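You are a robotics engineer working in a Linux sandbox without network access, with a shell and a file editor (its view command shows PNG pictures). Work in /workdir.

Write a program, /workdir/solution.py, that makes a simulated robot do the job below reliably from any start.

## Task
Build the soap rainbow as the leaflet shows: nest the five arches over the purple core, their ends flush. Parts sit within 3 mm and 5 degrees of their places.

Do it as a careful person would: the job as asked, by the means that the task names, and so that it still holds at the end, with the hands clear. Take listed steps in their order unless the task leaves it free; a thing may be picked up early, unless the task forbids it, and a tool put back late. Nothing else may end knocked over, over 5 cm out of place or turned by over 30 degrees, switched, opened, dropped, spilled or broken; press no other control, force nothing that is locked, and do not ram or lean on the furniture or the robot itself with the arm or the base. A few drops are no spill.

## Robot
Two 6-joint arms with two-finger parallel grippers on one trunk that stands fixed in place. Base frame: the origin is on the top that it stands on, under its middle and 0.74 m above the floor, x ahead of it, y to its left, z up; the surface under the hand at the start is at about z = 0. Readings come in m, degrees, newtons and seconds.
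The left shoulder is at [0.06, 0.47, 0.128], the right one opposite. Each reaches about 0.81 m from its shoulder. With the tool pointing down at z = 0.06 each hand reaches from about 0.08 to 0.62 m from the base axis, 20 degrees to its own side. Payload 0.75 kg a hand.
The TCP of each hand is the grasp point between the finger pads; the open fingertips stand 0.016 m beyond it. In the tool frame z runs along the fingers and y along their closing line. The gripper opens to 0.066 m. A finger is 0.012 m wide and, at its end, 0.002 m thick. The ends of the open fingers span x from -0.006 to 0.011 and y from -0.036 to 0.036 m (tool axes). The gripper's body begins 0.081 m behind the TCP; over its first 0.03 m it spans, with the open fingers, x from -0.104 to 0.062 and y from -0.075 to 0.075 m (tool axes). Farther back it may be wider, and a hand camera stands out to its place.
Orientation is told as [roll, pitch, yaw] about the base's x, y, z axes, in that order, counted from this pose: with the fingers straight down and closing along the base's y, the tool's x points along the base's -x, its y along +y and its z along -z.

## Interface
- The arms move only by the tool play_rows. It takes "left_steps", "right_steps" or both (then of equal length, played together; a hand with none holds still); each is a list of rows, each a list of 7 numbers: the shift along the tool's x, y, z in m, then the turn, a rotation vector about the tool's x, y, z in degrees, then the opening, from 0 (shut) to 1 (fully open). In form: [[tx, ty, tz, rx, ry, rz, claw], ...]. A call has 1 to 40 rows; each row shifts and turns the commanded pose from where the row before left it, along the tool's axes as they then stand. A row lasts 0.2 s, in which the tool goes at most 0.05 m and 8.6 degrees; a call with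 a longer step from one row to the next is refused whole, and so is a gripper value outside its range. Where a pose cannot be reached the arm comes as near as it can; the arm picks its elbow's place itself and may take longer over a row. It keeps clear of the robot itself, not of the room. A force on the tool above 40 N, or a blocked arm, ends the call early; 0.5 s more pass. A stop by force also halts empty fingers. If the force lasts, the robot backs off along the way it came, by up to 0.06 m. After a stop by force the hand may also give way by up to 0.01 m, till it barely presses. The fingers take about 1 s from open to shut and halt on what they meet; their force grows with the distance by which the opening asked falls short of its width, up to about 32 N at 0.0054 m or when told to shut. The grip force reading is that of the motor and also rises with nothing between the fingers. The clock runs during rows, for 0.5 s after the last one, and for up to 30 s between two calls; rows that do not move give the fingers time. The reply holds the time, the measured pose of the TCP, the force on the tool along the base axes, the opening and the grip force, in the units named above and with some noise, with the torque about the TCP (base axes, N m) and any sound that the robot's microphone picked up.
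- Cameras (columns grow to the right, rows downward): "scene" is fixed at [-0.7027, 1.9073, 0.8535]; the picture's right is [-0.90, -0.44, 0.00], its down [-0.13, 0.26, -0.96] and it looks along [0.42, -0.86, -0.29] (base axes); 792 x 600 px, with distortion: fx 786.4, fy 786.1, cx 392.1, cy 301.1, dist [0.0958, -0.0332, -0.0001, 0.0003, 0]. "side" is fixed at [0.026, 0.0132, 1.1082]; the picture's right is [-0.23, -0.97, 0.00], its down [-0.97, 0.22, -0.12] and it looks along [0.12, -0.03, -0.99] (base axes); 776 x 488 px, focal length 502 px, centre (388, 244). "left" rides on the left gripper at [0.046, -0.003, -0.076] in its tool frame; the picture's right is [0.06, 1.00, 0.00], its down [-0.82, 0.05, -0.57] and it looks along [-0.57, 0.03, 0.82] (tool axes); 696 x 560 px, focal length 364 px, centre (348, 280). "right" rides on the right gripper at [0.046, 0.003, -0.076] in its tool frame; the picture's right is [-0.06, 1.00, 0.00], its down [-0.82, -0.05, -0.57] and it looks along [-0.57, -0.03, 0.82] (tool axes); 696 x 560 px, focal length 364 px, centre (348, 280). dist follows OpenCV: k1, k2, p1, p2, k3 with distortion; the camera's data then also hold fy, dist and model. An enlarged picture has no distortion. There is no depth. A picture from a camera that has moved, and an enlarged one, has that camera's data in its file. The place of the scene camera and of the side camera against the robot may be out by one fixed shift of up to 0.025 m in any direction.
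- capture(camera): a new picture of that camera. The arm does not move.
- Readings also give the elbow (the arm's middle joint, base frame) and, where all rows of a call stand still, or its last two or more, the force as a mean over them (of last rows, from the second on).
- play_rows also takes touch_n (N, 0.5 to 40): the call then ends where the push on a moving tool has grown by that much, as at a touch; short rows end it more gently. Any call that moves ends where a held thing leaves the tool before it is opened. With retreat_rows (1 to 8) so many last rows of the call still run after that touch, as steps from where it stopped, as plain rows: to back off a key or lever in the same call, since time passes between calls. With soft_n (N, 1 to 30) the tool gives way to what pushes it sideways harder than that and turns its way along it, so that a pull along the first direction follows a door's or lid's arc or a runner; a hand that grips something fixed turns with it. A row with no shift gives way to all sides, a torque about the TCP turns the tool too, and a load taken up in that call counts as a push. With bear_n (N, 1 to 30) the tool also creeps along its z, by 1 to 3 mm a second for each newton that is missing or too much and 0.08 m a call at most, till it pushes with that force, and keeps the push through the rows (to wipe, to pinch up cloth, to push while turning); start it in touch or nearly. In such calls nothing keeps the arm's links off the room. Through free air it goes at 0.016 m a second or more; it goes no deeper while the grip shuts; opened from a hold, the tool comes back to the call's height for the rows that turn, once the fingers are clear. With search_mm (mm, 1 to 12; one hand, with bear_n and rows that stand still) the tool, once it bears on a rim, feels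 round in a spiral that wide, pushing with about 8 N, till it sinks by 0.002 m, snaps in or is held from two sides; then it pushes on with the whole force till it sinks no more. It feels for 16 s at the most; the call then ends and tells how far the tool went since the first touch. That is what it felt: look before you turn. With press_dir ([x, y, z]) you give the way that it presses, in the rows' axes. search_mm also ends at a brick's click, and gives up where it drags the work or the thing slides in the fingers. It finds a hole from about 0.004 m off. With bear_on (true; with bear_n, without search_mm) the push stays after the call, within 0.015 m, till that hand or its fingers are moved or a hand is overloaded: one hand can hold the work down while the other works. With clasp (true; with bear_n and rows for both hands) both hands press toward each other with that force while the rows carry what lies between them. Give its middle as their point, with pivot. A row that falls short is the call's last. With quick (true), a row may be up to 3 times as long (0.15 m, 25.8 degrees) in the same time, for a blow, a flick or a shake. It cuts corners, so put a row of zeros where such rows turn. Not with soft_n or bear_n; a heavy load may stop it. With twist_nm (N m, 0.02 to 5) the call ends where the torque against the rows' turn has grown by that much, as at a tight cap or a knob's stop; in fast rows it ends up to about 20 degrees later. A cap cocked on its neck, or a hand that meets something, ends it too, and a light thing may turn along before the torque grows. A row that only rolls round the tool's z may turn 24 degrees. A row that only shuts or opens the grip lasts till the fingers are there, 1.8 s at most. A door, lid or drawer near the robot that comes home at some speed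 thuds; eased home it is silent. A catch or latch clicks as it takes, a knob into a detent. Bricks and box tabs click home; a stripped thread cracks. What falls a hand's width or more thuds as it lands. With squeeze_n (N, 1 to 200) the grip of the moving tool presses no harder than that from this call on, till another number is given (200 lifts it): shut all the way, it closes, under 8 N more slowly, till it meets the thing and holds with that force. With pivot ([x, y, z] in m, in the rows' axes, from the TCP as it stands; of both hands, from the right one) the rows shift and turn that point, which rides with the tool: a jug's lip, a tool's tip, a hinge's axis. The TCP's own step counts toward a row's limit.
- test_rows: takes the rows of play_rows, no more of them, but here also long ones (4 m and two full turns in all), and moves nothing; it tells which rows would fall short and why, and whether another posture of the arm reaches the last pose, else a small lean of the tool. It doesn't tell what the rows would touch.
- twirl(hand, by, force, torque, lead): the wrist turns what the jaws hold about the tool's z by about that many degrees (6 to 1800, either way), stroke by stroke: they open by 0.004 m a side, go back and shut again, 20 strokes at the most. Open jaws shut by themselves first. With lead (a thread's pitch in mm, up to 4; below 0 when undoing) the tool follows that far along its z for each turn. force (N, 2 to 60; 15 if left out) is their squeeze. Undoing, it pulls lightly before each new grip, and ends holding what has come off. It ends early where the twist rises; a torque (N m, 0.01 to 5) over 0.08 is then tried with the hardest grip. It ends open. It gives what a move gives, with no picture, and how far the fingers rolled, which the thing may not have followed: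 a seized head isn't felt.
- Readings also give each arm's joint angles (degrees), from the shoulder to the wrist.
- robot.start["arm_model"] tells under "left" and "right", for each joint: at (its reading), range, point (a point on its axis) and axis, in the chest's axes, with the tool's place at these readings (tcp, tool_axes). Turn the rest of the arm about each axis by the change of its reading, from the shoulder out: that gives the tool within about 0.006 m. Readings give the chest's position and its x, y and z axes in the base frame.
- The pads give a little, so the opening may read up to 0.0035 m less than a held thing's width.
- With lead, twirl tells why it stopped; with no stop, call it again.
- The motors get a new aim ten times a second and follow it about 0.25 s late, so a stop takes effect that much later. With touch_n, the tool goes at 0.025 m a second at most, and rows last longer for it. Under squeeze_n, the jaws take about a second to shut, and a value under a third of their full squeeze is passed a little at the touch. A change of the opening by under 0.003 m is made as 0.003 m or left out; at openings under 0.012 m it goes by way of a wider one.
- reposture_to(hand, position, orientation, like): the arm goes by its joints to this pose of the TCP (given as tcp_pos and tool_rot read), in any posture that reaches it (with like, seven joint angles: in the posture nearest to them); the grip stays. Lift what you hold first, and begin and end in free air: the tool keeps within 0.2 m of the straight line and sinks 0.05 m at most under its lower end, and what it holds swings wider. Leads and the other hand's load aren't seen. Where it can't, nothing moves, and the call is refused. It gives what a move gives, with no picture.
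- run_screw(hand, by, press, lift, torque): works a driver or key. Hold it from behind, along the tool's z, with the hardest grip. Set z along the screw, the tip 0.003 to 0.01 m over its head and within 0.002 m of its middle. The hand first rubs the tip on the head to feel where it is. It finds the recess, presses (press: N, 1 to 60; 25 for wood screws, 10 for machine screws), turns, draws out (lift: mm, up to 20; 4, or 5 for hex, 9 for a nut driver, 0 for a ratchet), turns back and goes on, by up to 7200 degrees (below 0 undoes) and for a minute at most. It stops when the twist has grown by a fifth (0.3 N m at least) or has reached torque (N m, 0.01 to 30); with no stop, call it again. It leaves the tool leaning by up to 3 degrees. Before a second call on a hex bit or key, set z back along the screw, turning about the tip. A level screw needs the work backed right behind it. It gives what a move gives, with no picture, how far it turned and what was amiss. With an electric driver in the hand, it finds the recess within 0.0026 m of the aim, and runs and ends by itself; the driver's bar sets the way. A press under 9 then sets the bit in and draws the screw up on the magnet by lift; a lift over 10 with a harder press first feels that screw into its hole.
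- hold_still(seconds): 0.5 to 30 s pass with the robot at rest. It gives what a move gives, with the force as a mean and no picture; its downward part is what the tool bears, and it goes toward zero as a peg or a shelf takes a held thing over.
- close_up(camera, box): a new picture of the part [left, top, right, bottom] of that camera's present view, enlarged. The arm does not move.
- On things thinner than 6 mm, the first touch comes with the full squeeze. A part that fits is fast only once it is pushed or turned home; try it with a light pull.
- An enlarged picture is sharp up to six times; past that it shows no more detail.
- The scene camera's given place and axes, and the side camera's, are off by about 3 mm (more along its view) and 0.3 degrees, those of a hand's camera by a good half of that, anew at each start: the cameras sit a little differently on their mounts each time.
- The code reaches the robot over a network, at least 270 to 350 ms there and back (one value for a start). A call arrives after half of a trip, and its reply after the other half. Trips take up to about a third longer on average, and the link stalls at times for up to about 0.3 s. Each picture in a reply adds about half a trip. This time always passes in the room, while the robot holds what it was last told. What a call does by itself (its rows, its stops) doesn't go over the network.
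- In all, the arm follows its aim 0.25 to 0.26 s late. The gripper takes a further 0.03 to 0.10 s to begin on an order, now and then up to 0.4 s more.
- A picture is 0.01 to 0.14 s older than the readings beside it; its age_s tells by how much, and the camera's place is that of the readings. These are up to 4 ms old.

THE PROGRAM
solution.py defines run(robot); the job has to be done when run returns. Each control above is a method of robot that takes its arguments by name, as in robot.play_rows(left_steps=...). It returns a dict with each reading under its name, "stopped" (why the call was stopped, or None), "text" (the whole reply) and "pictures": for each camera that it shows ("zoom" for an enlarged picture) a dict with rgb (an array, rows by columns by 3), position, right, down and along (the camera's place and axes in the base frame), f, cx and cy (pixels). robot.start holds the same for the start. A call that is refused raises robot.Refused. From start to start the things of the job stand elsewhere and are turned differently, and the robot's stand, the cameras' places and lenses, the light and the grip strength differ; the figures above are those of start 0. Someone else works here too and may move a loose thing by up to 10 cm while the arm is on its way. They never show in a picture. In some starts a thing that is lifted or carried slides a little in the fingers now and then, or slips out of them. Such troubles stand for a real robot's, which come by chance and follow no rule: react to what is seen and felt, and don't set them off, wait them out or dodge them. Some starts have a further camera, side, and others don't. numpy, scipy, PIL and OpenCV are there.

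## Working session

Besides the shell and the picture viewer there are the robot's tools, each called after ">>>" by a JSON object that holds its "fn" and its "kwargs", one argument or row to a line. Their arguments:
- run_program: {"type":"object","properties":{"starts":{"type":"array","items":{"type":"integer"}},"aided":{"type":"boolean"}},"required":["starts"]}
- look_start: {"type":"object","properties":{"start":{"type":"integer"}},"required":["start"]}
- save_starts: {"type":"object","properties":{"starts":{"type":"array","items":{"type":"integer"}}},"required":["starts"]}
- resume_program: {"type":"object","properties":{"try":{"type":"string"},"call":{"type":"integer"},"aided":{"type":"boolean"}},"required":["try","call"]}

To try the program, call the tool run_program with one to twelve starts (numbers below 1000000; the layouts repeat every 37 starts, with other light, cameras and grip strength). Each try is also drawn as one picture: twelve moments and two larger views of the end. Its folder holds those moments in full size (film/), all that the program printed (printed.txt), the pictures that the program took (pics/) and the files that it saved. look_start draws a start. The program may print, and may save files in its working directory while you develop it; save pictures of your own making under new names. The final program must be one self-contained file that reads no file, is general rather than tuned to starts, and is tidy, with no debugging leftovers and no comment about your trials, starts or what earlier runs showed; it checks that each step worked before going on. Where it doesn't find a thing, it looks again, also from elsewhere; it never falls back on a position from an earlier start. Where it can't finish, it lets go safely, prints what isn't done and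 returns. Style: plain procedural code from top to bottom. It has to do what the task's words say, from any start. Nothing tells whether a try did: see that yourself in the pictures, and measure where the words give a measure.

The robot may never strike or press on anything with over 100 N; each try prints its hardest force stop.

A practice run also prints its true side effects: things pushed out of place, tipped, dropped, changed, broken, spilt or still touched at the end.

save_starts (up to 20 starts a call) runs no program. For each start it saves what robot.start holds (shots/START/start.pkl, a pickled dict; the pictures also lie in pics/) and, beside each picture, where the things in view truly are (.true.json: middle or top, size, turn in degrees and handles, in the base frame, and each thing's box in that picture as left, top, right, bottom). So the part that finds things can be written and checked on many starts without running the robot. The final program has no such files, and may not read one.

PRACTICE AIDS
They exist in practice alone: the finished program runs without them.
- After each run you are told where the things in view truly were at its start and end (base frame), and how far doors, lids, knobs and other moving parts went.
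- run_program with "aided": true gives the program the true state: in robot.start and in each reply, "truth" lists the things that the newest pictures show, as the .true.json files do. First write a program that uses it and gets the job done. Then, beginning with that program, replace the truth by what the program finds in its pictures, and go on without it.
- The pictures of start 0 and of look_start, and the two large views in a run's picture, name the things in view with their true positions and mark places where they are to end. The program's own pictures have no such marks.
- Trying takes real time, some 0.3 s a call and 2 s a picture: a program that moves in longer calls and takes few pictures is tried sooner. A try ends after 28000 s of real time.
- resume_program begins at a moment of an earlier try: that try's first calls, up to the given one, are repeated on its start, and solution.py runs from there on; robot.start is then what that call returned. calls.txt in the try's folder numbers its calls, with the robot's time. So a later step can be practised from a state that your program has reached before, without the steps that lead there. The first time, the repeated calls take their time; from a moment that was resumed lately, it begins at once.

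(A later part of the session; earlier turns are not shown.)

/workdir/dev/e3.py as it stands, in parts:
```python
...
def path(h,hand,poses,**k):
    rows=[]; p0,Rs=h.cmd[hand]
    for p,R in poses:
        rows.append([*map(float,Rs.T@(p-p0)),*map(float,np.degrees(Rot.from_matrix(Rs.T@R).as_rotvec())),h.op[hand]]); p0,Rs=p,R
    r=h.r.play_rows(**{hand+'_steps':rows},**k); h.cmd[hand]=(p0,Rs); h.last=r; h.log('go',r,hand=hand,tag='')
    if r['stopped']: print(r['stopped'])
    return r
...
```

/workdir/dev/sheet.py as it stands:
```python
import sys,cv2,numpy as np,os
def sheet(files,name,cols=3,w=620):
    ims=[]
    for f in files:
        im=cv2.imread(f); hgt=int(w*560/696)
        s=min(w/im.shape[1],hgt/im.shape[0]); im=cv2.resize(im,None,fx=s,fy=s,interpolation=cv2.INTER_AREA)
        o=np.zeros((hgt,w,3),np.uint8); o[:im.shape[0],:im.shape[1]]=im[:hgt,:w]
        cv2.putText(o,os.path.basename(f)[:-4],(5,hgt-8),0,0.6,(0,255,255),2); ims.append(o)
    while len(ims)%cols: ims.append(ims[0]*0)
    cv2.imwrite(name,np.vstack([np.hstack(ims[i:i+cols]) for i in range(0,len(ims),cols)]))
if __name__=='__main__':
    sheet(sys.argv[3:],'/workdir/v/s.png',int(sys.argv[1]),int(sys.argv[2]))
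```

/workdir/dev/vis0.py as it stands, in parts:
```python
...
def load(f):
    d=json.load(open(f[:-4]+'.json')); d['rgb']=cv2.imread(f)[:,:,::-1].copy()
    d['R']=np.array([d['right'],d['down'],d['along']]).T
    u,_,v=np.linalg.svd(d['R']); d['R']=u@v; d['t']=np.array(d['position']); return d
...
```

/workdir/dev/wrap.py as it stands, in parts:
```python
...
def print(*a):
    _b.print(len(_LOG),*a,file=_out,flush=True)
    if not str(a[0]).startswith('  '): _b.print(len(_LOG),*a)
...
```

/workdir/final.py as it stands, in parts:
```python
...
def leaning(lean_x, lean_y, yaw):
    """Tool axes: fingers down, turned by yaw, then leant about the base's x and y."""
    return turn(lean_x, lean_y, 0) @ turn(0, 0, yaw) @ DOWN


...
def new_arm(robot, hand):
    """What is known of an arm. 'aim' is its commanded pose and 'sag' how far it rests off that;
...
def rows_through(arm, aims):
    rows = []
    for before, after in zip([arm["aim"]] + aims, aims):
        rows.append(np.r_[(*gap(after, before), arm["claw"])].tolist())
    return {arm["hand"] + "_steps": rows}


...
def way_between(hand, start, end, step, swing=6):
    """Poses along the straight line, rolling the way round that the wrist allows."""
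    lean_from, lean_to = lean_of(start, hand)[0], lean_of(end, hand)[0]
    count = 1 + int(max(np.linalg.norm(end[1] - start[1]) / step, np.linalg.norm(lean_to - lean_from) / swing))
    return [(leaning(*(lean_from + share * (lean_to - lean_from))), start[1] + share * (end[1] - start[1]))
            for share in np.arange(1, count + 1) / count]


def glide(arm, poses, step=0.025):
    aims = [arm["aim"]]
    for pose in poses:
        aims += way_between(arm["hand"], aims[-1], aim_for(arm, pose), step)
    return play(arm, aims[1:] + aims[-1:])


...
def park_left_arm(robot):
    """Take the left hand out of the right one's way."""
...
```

```bash
cd /workdir; c(){ sed -e 's/np.float64//; s/, /,/g' | cut -c1-170; }; echo S2; awk '$1>=36 && $1<=46 || $1>=70 && $1<=80 || $1>=112 && $1<=140' runs/012_start2/dev.txt | c; echo S4; awk '$1>=92 && $1<=166' runs/012_start4/dev.txt | grep -v survey | c; echo S21;  awk '$1>=200 && $1<=225' runs/012_start21/dev.txt | c
```

```text
S2
40   held blue ([-0.6,-0.2,-7.2],[-0.4,-0.0,0.0]) 0.0446 ([0.238,-0.199,0.059],-90.0,2)
40    nest blue h 27.0 [ 0.8  1.9 26. ] [ 0.5  0.4 -0.1]
42   held blue ([-0.7,-0.2,-7.2],[-0.5,0.5,0.1]) 0.0446 ([0.239,-0.201,0.049],-90.0,1)
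42    nest blue h 16.0 [-0.8  1.  16. ] [-0.1  0.4 -0.1]
43 move cut short: stopped in row 24 (right hand): the held thing left the tool; the commanded pose is now the measured one
43 lost the blue arch
46   again blue ([236.8,-195.8,26.9],[0.5,-0.7,90.7],'tool',[-0.3,-5.4,56.0]) ([0.24,-0.2,0.033],-90.0,0)
71   again green ([200.8,-338.2,7.8],[0.4,-0.4,101.3],'tool',[-1.2,-1.5,16.5]) ([0.202,-0.341,0.017],-79.0,0)
73   again green ([201.0,-338.4,7.7],[0.5,-0.8,101.4],'tool',[0.1,-1.4,-6.5]) ([0.202,-0.341,0.017],-79.0,0)
75   held green ([0.1,-0.1,-6.4],[0.1,-0.4,-0.0]) 0.0444 ([0.201,-0.341,0.017],-79.0,0)
76 move cut short: stopped in row 5 (right hand): the held thing left the tool; the commanded pose is now the measured one
76 lost the green arch
79   again green None ([0.201,-0.343,0.017],-79.0,0)
112   held green ([-1.1,-0.2,-6.9],[-0.5,1.0,-0.1]) 0.0444 ([0.239,-0.2,0.037],-90.0,1)
112    nest green h -2.0 [-0.3  0.6 -0.1] [-0.2 -0.   0.1]
115   again green ([237.6,-196.4,27.0],[0.2,-0.2,90.9],'tool',[-5.0,-2.5,22.6]) ([0.24,-0.2,0.037],-90.0,0)
115    left green [-0.2 -0.1 -0. ] [-0.1 -0.1  0.4]
116   grip yellow ((70.4),[8.0,18.0,68.0],[20.0,0.0,0.0],1.0,False)
118   again yellow ([88.7,-108.0,6.1],[-0.7,-0.0,67.6],'tool',[-2.3,3.5,76.7]) ([0.091,-0.11,0.02],-113.0,0)
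122   again yellow ([89.5,-107.6,5.7],[-0.8,0.6,67.7],'tool',[-1.8,-0.4,10.5]) ([0.091,-0.11,0.02],-113.0,0)
124   again yellow ([89.7,-107.2,5.7],[-1.2,1.1,67.7],'tool',[-1.9,0.4,-15.1]) ([0.091,-0.11,0.02],-113.0,0)
126   held yellow ([-2.9,0.6,-14.8],[20.2,0.6,0.6]) 0.0427 ([0.091,-0.109,0.02],-113.0,0)
127   spot yellow ((8.4),[200.0,-340.0,8.0],[-2.0,20.0,98.0])
130   held yellow ([-3.0,0.6,-14.9],[20.4,0.7,0.7]) 0.0427 ([0.2,-0.338,0.053],-83.0,3)
132 move cut short: stopped in row 7 (right hand): the held thing left the tool; the commanded pose is now the measured one
136   grip yellow ((0.0),[0.0,0.0,98.0],[0.0,0.0,0.0],1.0,True)
138   again yellow None ([0.211,-0.342,0.023],-72.0,90)
138 could not pick the yellow arch
S4
92   held green ([-0.9,-0.1,-7.1],[-0.2,1.6,0.2]) 0.0444 ([0.239,-0.102,0.052],-90.0,0)
92    nest green h 16.0 [-1.6  0.8 15. ] [0.2 0.6 0. ]
94   held green ([-1.3,-0.1,-7.2],[-0.3,2.4,0.2]) 0.0444 ([0.24,-0.1,0.053],-90.0,1)
94    nest green h 16.0 [ 0.  -0.1 16. ] [-0.2  0.6 -0.1]
96   held green ([-1.3,-0.1,-7.1],[-0.4,2.6,0.1]) 0.0444 ([0.24,-0.101,0.037],-90.0,1)
96    nest green h -2.0 [-0.4 -0.6  0.3] [ 0.1 -0.4  0.4]
99   again green ([237.4,-98.5,28.3],[-1.2,0.7,89.9],'tool',[-3.2,-1.4,21.1]) ([0.24,-0.101,0.037],-90.0,0)
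99    left green [-0.3 -0.5  0. ] [-0.   0.9  0.2]
100   grip yellow ((70.1),[1.0,20.0,86.0],[20.0,0.0,0.0],1.0,False)
102   again yellow ([86.9,-129.3,8.2],[-0.8,-0.2,85.0],'tool',[-1.1,4.2,75.2]) ([0.088,-0.133,0.02],-94.0,0)
105   again yellow None ([0.066,-0.179,0.02],-102.0,0)
107 could not pick the yellow arch
122   grip yellow ((80.2),[5.0,23.0,78.0],[24.0,0.0,0.0],1.0,False)
124   again yellow ([64.8,-174.2,8.0],[-0.9,-0.2,77.1],'tool',[-6.2,2.7,77.1]) ([0.066,-0.179,0.02],-102.0,0)
128   again yellow ([64.3,-174.4,8.0],[-1.2,0.6,77.2],'tool',[-2.5,2.3,9.3]) ([0.066,-0.179,0.02],-102.0,0)
130   again yellow ([64.2,-174.8,8.0],[-1.6,1.1,77.1],'tool',[-0.9,1.4,-15.0]) ([0.066,-0.179,0.02],-102.0,0)
132   held yellow ([-1.3,0.8,-15.2],[24.7,1.0,-0.2]) 0.0416 ([0.066,-0.179,0.02],-101.0,1)
133   spot yellow ((3.5),[160.0,-240.0,8.0],[6.0,24.0,77.0])
134 move cut short: stopped in row 3 (right hand): the held thing left the tool; the commanded pose is now the measured one
134 lost the yellow arch
151   grip yellow ((80.2),[5.0,23.0,77.0],[24.0,0.0,0.0],1.0,False)
153   again yellow ([65.1,-180.1,7.9],[-0.9,-0.2,76.1],'tool',[-8.4,-2.5,76.2]) ([0.066,-0.185,0.02],-103.0,0)
157   again yellow ([64.5,-180.5,7.7],[-1.1,0.8,76.1],'tool',[-0.8,0.8,10.8]) ([0.066,-0.185,0.02],-103.0,0)
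159   again yellow ([64.4,-180.8,7.7],[-1.8,1.2,75.9],'tool',[-1.7,2.0,-14.7]) ([0.066,-0.185,0.02],-103.0,0)
161   held yellow ([-2.5,0.7,-15.0],[24.4,0.7,0.7]) 0.0417 ([0.067,-0.184,0.02],-103.0,0)
162   spot yellow ((3.4),[160.0,-240.0,8.0],[6.0,23.0,77.0])
164 move cut short: stopped in row 6 (right hand): the held thing left the tool; the commanded pose is now the measured one
164 lost the yellow arch
S21
200   held orange ([0.4,-0.2,-7.1],[-0.2,2.0,0.4]) 0.0445 ([0.241,-0.101,0.091],-90.0,2)
200    nest orange h 48.0 [ 1.6 -0.7 47.3] [ 0.   1.4 -0. ]
203   held orange ([0.9,-0.2,-7.2],[-0.2,2.3,0.3]) 0.0445 ([0.24,-0.102,0.059],-90.0,2)
203    nest orange h 16.0 [-1.1 -0.4 15.8] [ 0.1 -0.   0.5]
205   held orange ([1.5,-0.2,-7.3],[-0.2,3.3,0.3]) 0.0445 ([0.24,-0.1,0.044],-90.0,0)
205    nest orange h -2.0 [ 0.2 -0.6  0.5] [ 0.1  0.8 -0.2]
208   again orange ([239.9,-97.7,28.6],[-0.6,0.7,89.8],'tool',[-1.3,-2.1,21.9]) ([0.241,-0.1,0.044],-90.0,0)
208    left orange [ 0.5 -0.6  0.3] [ 0.   0.9 -0.3]
209   grip red ((91.2),[26.0,-9.0,160.0],[-28.0,0.0,0.0],1.0,False)
211   again red ([337.0,86.4,9.9],[0.1,0.4,159.8],'tool',[5.4,-3.2,71.8]) ([0.337,0.083,0.027],160.0,0)
215   again red ([337.3,86.3,10.9],[-0.3,0.2,159.8],'tool',[1.1,1.9,6.8]) ([0.337,0.083,0.027],160.0,0)
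217   again red ([337.2,85.9,11.1],[-0.6,0.2,159.7],'tool',[-0.0,0.0,-18.1]) ([0.337,0.083,0.027],160.0,0)
219   held red ([-0.1,-1.1,-17.3],[-31.0,1.0,1.9]) 0.0398 ([0.337,0.085,0.028],158.0,3)
220   spot red ((9.2),[360.0,-220.0,8.0],[29.0,-10.0,160.0])
221 move cut short: stopped in row 4 (right hand): the held thing left the tool; the commanded pose is now the measured one
221 lost the red arch
```

```bash
cd /workdir && c(){ sed -e 's/np.float64//; s/, /,/g' | cut -c1-170; }; echo S16; awk '$1>=86 && $1<=150' runs/012_start16/dev.txt | grep -v survey| c; echo S26; awk '$1<=46' runs/012_start26/dev.txt | c; echo S9; awk '$1>=24 && $1<=36' runs/012_start9/dev.txt | c; echo S21; awk '$1>=24 && $1<=36' runs/012_start21/dev.txt | c
```

```text
S16
87   held blue ([-0.4,-0.0,-6.9],[0.7,2.0,0.1]) 0.0446 ([0.24,-0.102,0.049],90.0,1)
87    nest blue h 16.0 [-0.5 -0.5 15.8] [ 0.2  0.5 -0.3]
90   again blue ([237.7,-95.9,29.1],[0.4,-0.3,90.3],'tool',[-2.8,-3.7,38.3]) ([0.24,-0.101,0.033],90.0,0)
90    left blue [ 0.5 -0.2 -0. ] [ 0.  -0.4 -0. ]
91   grip green ((77.9),[11.0,18.0,38.0],[20.0,7.0,-1.0],1.0,False)
93   again green ([128.4,67.0,8.4],[-0.0,-0.0,38.9],'tool',[1.7,4.4,75.4]) ([0.132,0.062,0.017],-141.0,0)
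97   again green ([128.7,68.2,8.1],[0.9,-0.1,39.1],'tool',[-0.7,2.9,9.9]) ([0.132,0.062,0.017],-141.0,0)
99   again green ([129.1,67.1,10.0],[0.0,0.9,39.1],'tool',[0.3,1.8,-17.6]) ([0.132,0.062,0.017],-141.0,0)
101   again green ([128.9,68.7,8.2],[1.0,0.6,39.3],'tool',[-0.6,3.6,-12.4]) ([0.132,0.062,0.017],-141.0,0)
103   again green ([128.9,68.4,8.5],[1.3,0.2,39.4],'tool',[0.6,2.2,-15.6]) ([0.132,0.062,0.017],-141.0,0)
105   held green ([0.3,0.9,-15.7],[20.1,-7.9,-1.9]) 0.0423 ([0.134,0.062,0.017],-140.0,0)
106   spot green ((13.3),[160.0,-240.0,8.0],[11.0,19.0,38.0])
109   held green ([0.8,0.7,-17.1],[21.1,-6.9,-2.2]) 0.0423 ([0.162,-0.239,0.057],-140.0,1)
110 move cut short: stopped in row 24 (right hand): the held thing left the tool; the commanded pose is now the measured one
114   grip green ((0.0),[0.0,0.0,40.0],[0.0,0.0,0.0],1.0,True)
116   again green None ([0.156,-0.241,0.023],-121.0,90)
116 could not pick the green arch
131   grip green ((0.5),[0.0,0.0,122.0],[0.0,0.0,0.0],1.0,True)
133   again green None ([0.156,-0.241,0.023],-121.0,90)
133 could not pick the green arch
148   grip green ((0.3),[0.0,0.0,110.0],[0.0,0.0,0.0],1.0,True)
149 move cut short: stopped in row 5 (right hand): the arm was blocked (upper arm on something outside); the commanded pose is now the measured one
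150   again green None ([0.156,-0.241,0.023],-121.0,90)
150 could not pick the green arch
150 Not done: green,yellow,orange,red not nested.
S26
12   mould [190.4,-199.6,28.6] [-0.0,0.0,90.1] skew [-0.7,0.1,-2.4] mount [0.4,-0.5,1.2]
26   survey {'blue': [25.0,-323.0],'green': [82.0,-77.0],'yellow': [196.0,-339.0],'orange': [273.0,-362.0],'red': [324.0,-191.0]} leaflet [394.0,390.0,386.0,384.0,386.0,3
44   grip blue None
44 could not pick the blue arch
S9
26   survey {'green': [386.0,-3.0],'yellow': [126.0,-29.0],'orange': [348.0,-181.0],'red': [168.0,102.0],'blue': [72.0,-117.0]} leaflet [424.0,421.0,423.0,427.0,437.0,478
27   grip blue ((49.2),[9.0,27.0,162.0],[44.0,-0.0,175.0],1.0,False)
29   again blue ([76.4,-117.0,3.0],[1.5,-0.8,-17.6],'tool',[-0.1,1.2,85.5]) ([0.075,-0.118,0.013],-18.0,0)
33   again blue None ([0.013,-0.141,0.013],-20.0,0)
35 could not pick the blue arch
S21
26   survey {'blue': [175.0,-265.0],'green': [209.0,38.0],'yellow': [107.0,28.0],'orange': [307.0,-265.0],'red': [337.0,87.0]} leaflet [1000.0,447.0,462.0,478.0,495.0,512
27   grip blue ((0.7),[0.0,0.0,133.0],[0.0,0.0,0.0],1.0,True)
29   again blue ([173.7,-263.9,7.1],[0.2,-0.0,133.6],'tool',[-1.1,5.4,86.5]) ([0.176,-0.268,0.013],-46.0,0)
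33   again blue None ([0.254,-0.222,0.013],-43.0,0)
35 could not pick the blue arch
```

```bash
cd /workdir && python3 - <<'E'
import pickle,numpy as np
s=pickle.load(open('shots/0/start.pkl','rb'))
for h in('left','right'):
    m=s['arm_model'][h]; print(h,'range',m['range']); 
print({k:np.round(v,3).tolist() for k,v in m.items() if k in('at','point','axis','tcp')})
s,L=pickle.load(open('runs/012_start26/log.pkl','rb'))
for d in L[26:44:4]: print(d['call'],d['text'][:420]); print()
s,L=pickle.load(open('runs/012_start16/log.pkl','rb'))
for d in L[145:149]: print(d['call'],d.get('right_tcp_pos'),d.get('right_tool_rot'),d.get('right_joint angles'),d.get('right_elbow'),d.get('right_wrist_force'))
E
grep -rhoi "another posture[^.]*\.\|no other posture[^.]*\." runs/00*/printed.txt | sort | uniq -c | sort -rn | head
```

```text
left range [[-175.0, 175.0], [-104.0, 70.0], [0.0, 0.0], [2.0, 178.0], [-175.0, 175.0], [-105.0, 126.0], [-175.0, 175.0]]
right range [[-175.0, 175.0], [-104.0, 70.0], [0.0, 0.0], [2.0, 178.0], [-175.0, 175.0], [-105.0, 126.0], [-175.0, 175.0]]
{'at': [18.35, -22.44, 0.0, 107.87, 0.05, 95.57, 18.29], 'point': [[0.06, -0.47, -0.048], [0.06, -0.47, 0.0], [0.06, -0.47, 0.0], [0.004, -0.489, 0.3], [0.193, -0.426, 0.316], [0.287, -0.395, 0.324], [0.286, -0.395, 0.219]], 'axis': [[0.0, 0.0, 1.0], [-0.315, 0.949, 0.0], [0.0, 0.0, 0.0], [-0.315, 0.949, 0.0], [0.946, 0.314, 0.08], [-0.315, 0.949, 0.001], [-0.017, -0.005, -1.0]], 'tcp': [0.284, -0.396, 0.124]}
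test_rows right hand would fall short: row 5 (row 5: the arm would meet the robot's body; short by 0.058 m and 0.0 degrees; no clear posture reaches the last pose from here)

test_rows right hand would fall short: row 5 (row 5: the arm would meet the robot's body; short by 0.052 m and 0.0 degrees; no clear posture reaches the last pose from here)

test_rows right hand would fall short: row 5 (row 5: the arm would meet the robot's body; short by 0.058 m and 0.0 degrees; no clear posture reaches the last pose from here)

test_rows right hand would fall short: row 5 (row 5: the arm would meet the robot's body; short by 0.043 m and 0.0 degrees; no clear posture reaches the last pose from here)

test_rows right hand would fall short: row 5 (row 5: the arm would meet the robot's body; short by 0.044 m and 0.0 degrees; no clear posture reaches the last pose from here)

play_rows [0.2167, -0.4353, 0.2828] [-0.3, 3.6, 89.0] [16.8, -35.8, 0.0, 111.2, -3.7, 105.4, -73.2] [-0.062, -0.5071, 0.4059] [3.5, 3.0, 4.1]
capture None None None None None
test_rows None None None None None
play_rows [0.1991, -0.378, 0.24] [-0.1, 1.5, 94.0] [35.1, -36.1, 0.0, 119.6, -1.4, 97.2, -59.1] [-0.0451, -0.544, 0.405] [-1.4, 0.8, -4.1]
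```

View /workdir/shots/16/pics/000_scene.png

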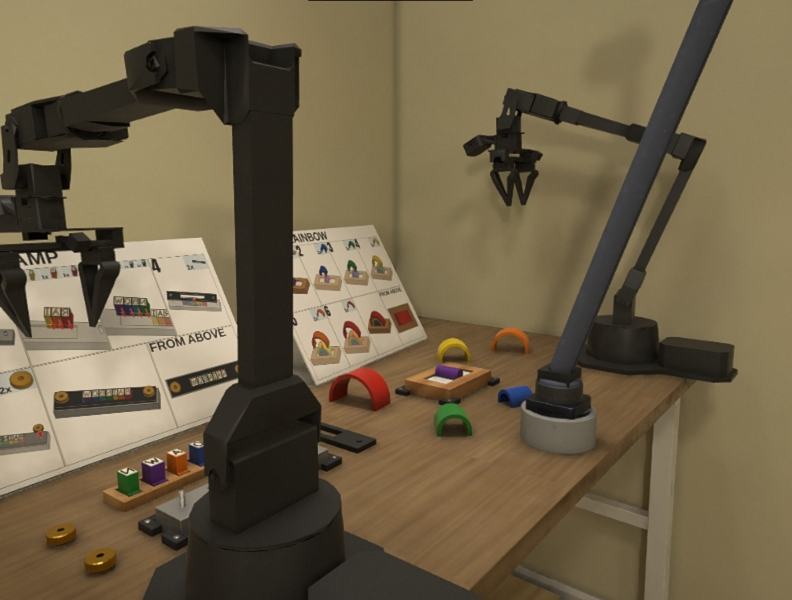

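```bash
cd /workdir && cat > dev/exp_reach.py <<'E'

import re
def run(robot):
    park_left_arm(robot)
    arm=new_arm(robot,'right'); out=open('reach.txt','w')
    glide(arm,[(leaning(0,0,45),np.array([0.3,-0.25,0.15]))])
    for lean in (0,15,30):
      for y in np.arange(-0.36,0.13,0.04):
        line=f'lean {lean} y {y:5.2f}:'
        for yaw in (-45,0,45,90,135,180,225):
            R=leaning(0,lean,yaw)
            x0=0.26 if y<0 else 0.22
            aims=way_between('right',arm['aim'],(R,np.array([x0,y,0.035])),0.2,70); n0=len(aims)
            xs=np.arange(x0-0.01,-0.06,-0.01)
            aims+=[(R,np.array([x,y,0.035])) for x in xs]
            t=robot.test_rows(**rows_through(arm,aims))['text']
            m=re.search(r'\(rows? (\d+)[^:]*: ([^;]*);',t)
            if not m: line+='   all  '; continue
            k=int(m.group(1))-n0-1
            line+=' %5.0f%s%s'%(xs[k]*1e3+10 if k>=0 else 999,'B' if 'body' in m.group(2) else 'J' if 'joint' in m.group(2) else '?',' ' if 'no ' in t[-70:] else '*')
            if yaw==90 and lean==0: print(t[:60],'...',t[-200:],file=open('reach2.txt','a'))
        print(line,file=out,flush=True)
E
cat final.py dev/exp_reach.py > solution.py
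```

```text
(no output)
```

>>> {"fn": "run_program", "kwargs": {
  "starts": [26],
  "aided": true
}}

```text
start 26: the program ran to its end; ended at 118 s after 275 calls; force stops 0; side effects: none; picture: runs/013_start26/film.png
truly, at the start (base frame, m): blue soap arch middle [0.027, -0.32, 0.013], turned -22.0 degrees; green soap arch middle [0.083, -0.076, 0.017], turned 118.0 degrees; yellow soap arch middle [0.196, -0.335, 0.02], turned 167.0 degrees; orange soap arch middle [0.272, -0.357, 0.024], turned 94.0 degrees; red soap arch middle [0.323, -0.189, 0.027], turned 113.0 degrees; clamp frame middle [0.24, 0.088, 0.004], turned 0.0 degrees; teal letter block middle [0.265, 0.17, 0.021], turned -90.0 degrees; red letter block middle [0.265, 0.2, 0.021], turned -90.0 degrees; rainbow leaflet middle [0.485, -0.229, 0.133], turned -88.0 degrees; rainbow mould middle [0.19, -0.2, 0.02], turned -90.0 degrees; yellow letter block middle [0.265, 0.23, 0.021], turned -90.0 degrees; blue letter block middle [0.265, 0.26, 0.021], turned -90.0 degrees; letter rack middle [0.265, 0.26, 0.006], turned -90.0 degrees; stamp leaflet middle [0.479, 0.26, 0.133], turned -90.0 degrees; orange letter block middle [0.265, 0.29, 0.021], turned -90.0 degrees; soap stamp body middle [0.167, 0.26, 0.02], turned -90.0 degrees
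truly, at the end (base frame, m): blue soap arch middle [0.027, -0.32, 0.013], turned -22.0 degrees; green soap arch middle [0.083, -0.076, 0.017], turned 118.0 degrees; yellow soap arch middle [0.196, -0.335, 0.02], turned 167.0 degrees; orange soap arch middle [0.272, -0.357, 0.024], turned 94.0 degrees; red soap arch middle [0.323, -0.189, 0.027], turned 113.0 degrees; rainbow mould middle [0.19, -0.2, 0.02], turned -90.0 degrees; rainbow leaflet middle [0.485, -0.229, 0.133], turned -88.0 degrees; purple letter block middle [0.265, 0.32, 0.021], turned -90.0 degrees; orange letter block middle [0.265, 0.29, 0.021], turned -90.0 degrees; blue letter block middle [0.265, 0.26, 0.021], turned -90.0 degrees; letter rack middle [0.265, 0.26, 0.006], turned -90.0 degrees; yellow letter block middle [0.265, 0.23, 0.021], turned -90.0 degrees; stamp leaflet middle [0.479, 0.26, 0.133], turned -90.0 degrees; soap stamp body middle [0.167, 0.26, 0.02], turned -90.0 degrees; red letter block middle [0.265, 0.2, 0.021], turned -90.0 degrees; teal letter block middle [0.265, 0.17, 0.021], turned -90.0 degrees
```

```bash
cd /workdir && cat runs/013_start26/reach.txt; sed -n '1p;5p;9p' runs/013_start26/reach2.txt
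```

```text
lean 0 y -0.36:   200B    190B    150B    200B    200B    190B    180J 
lean 0 y -0.32:   150B    150B    110B    100B    150B    150B    230J 
lean 0 y -0.28:   110B    110B    110B    110B    110B    110B    260J 
lean 0 y -0.24:   120B    120B    120B    120B    120B    120B    120B 
lean 0 y -0.20:   120B    120B    130B    120B    130B    120B    120B 
lean 0 y -0.16:   130B    130B    140B    130B    130B    130B    130B 
lean 0 y -0.12:   140B    140B    140B    140B    140B    140B    140B 
lean 0 y -0.08:   150B    150B    150B    150B    150B    150B    150B 
lean 0 y -0.04:   160B    160B    160B    160B    160B    160B    160B 
lean 0 y -0.00:   170B    170B    170B    170B    170B    170B    170B 
lean 0 y  0.04:   180B    180B    180B    180B    180B    180B    180B 
lean 0 y  0.08:   190B    190B    190B    190B    190B    190B    190B 
lean 0 y  0.12:   999J    999?    999?    999?    999J    999?    999J 
lean 15 y -0.36:   180B    180B    140B    170B    180B    170B    130B 
lean 15 y -0.32:   130B    140B    100B     50B    130B    140B    140J 
lean 15 y -0.28:    50B     50B     50B     50B     50B     50B    170J 
lean 15 y -0.24:    60B     60B     60B     60B     60B     60B    210J 
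lean 15 y -0.20:    70B     70B     70B     70B     70B     70B    999J 
lean 15 y -0.16:    80B     80B     80B     80B     80B     80B    999J 
lean 15 y -0.12:    90B     90B     90B     90B     90B     90B     90B 
lean 15 y -0.08:   100B    100B    100B    100B    100B    100B    100B 
lean 15 y -0.04:   110B    110B    110B    110B    110B    110B    110B 
lean 15 y -0.00:   120B    120B    120B    120B    120B    120B    120B 
lean 15 y  0.04:   130B    130B    130B    130B    130B    130B    130B 
lean 15 y  0.08:   140B    140B    140B    140B    140B    140B    140B 
lean 15 y  0.12:   999?    999J    999?    999?    999?    999J    999J 
lean 30 y -0.36:   170B    170B    130B    160B    170B    160B    120B 
lean 30 y -0.32:   120B    120B     90B     -0B    120B    120B     80B 
lean 30 y -0.28:    -0B     10B*    -0B*    10B*    -0B*    10B*    70J*
lean 30 y -0.24:    10B*    20B*    10B*    20B*    10B*    20B*   100J*
lean 30 y -0.20:    20B*    20B*    20B*    20B*    20B*    30B*   140J*
lean 30 y -0.16:    30B     30B     30B     30B     30B     40B    999J 
lean 30 y -0.12:    40B     40B     40B     40B     40B     40B    999J 
lean 30 y -0.08:    50B     50B     50B     50B     50B     50B    999J 
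lean 30 y -0.04:    60B     70B     80B     80B     60B     60B     80B 
lean 30 y -0.00:    80B     70B     80B     90B     80B     70B     80B 
lean 30 y  0.04:    80B     80B     80B     80B     80B     80B     80B 
lean 30 y  0.08:   999J    999J    999J    999J    999J    999J    999J 
lean 30 y  0.12:   999J    999J    999J    999?    999J    999J    999? 
right hand would fall short: row 8, 9, 10, 11, 12, 13, 14, 1 ...  15, 16, 17, 18, 19, 20, 21, 22, 23, 24, 25, 26, 27, 28, 29, 30, 31, 32 (row 8: the arm would meet the robot's body; short by 0.006 m and 0.0 degrees; no clear posture reaches the last pose from here)
right hand would fall short: row 16, 17, 18, 19, 20, 21, 22, ... row 16, 17, 18, 19, 20, 21, 22, 23, 24, 25, 26, 27, 28, 29, 30, 31, 32 (row 16: the arm would meet the robot's body; short by 0.012 m and 0.0 degrees; no clear posture reaches the last pose from here)
right hand would fall short: row 13, 14, 15, 16, 17, 18, 19, ... 16, 17, 18, 19, 20, 21, 22, 23, 24, 25, 26, 27, 28, 29, 30, 31, 32, 33 (row 13: the arm would meet the robot's body; short by 0.012 m and 0.0 degrees; no clear posture reaches the last pose from here)
```

```bash
cd /workdir && python3 - <<'E'
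import pickle,glob,numpy as np,json,os
for f in sorted(glob.glob('runs/01[12]*/log.pkl')):
    s,L=pickle.load(open(f,'rb'))
    E=np.array([d['right_elbow'] for d in L if 'right_elbow' in d]); i=E[:,1].argmin()
    print(f,E[i], E[:,0].min())
print([ (s,os.path.exists(f'shots/{s}/pics/000_side.png')) for s in (2,4,9,16,26,21)])
E
python3 dev/sheet.py 2 700 shots/1/pics/000_side.png shots/0/pics/000_side.png shots/26/pics/000_scene.png shots/2/pics/000_scene.png
```

```text
runs/011_start1/log.pkl [-0.041  -0.5291  0.4108] -0.0621
runs/011_start5/log.pkl [-0.0389 -0.5209  0.4129] -0.056
runs/012_start16/log.pkl [-0.0451 -0.544   0.405 ] -0.062
runs/012_start2/log.pkl [ 0.035  -0.5551  0.421 ] -0.0599
runs/012_start21/log.pkl [-0.0399 -0.5219  0.412 ] -0.062
runs/012_start26/log.pkl [-0.0369 -0.524   0.413 ] -0.0599
runs/012_start4/log.pkl [-0.0402 -0.5201  0.4129] -0.0599
runs/012_start9/log.pkl [-0.038  -0.5301  0.4119] -0.0609
[(2, True), (4, True), (9, True), (16, True), (26, True), (21, True)]
```

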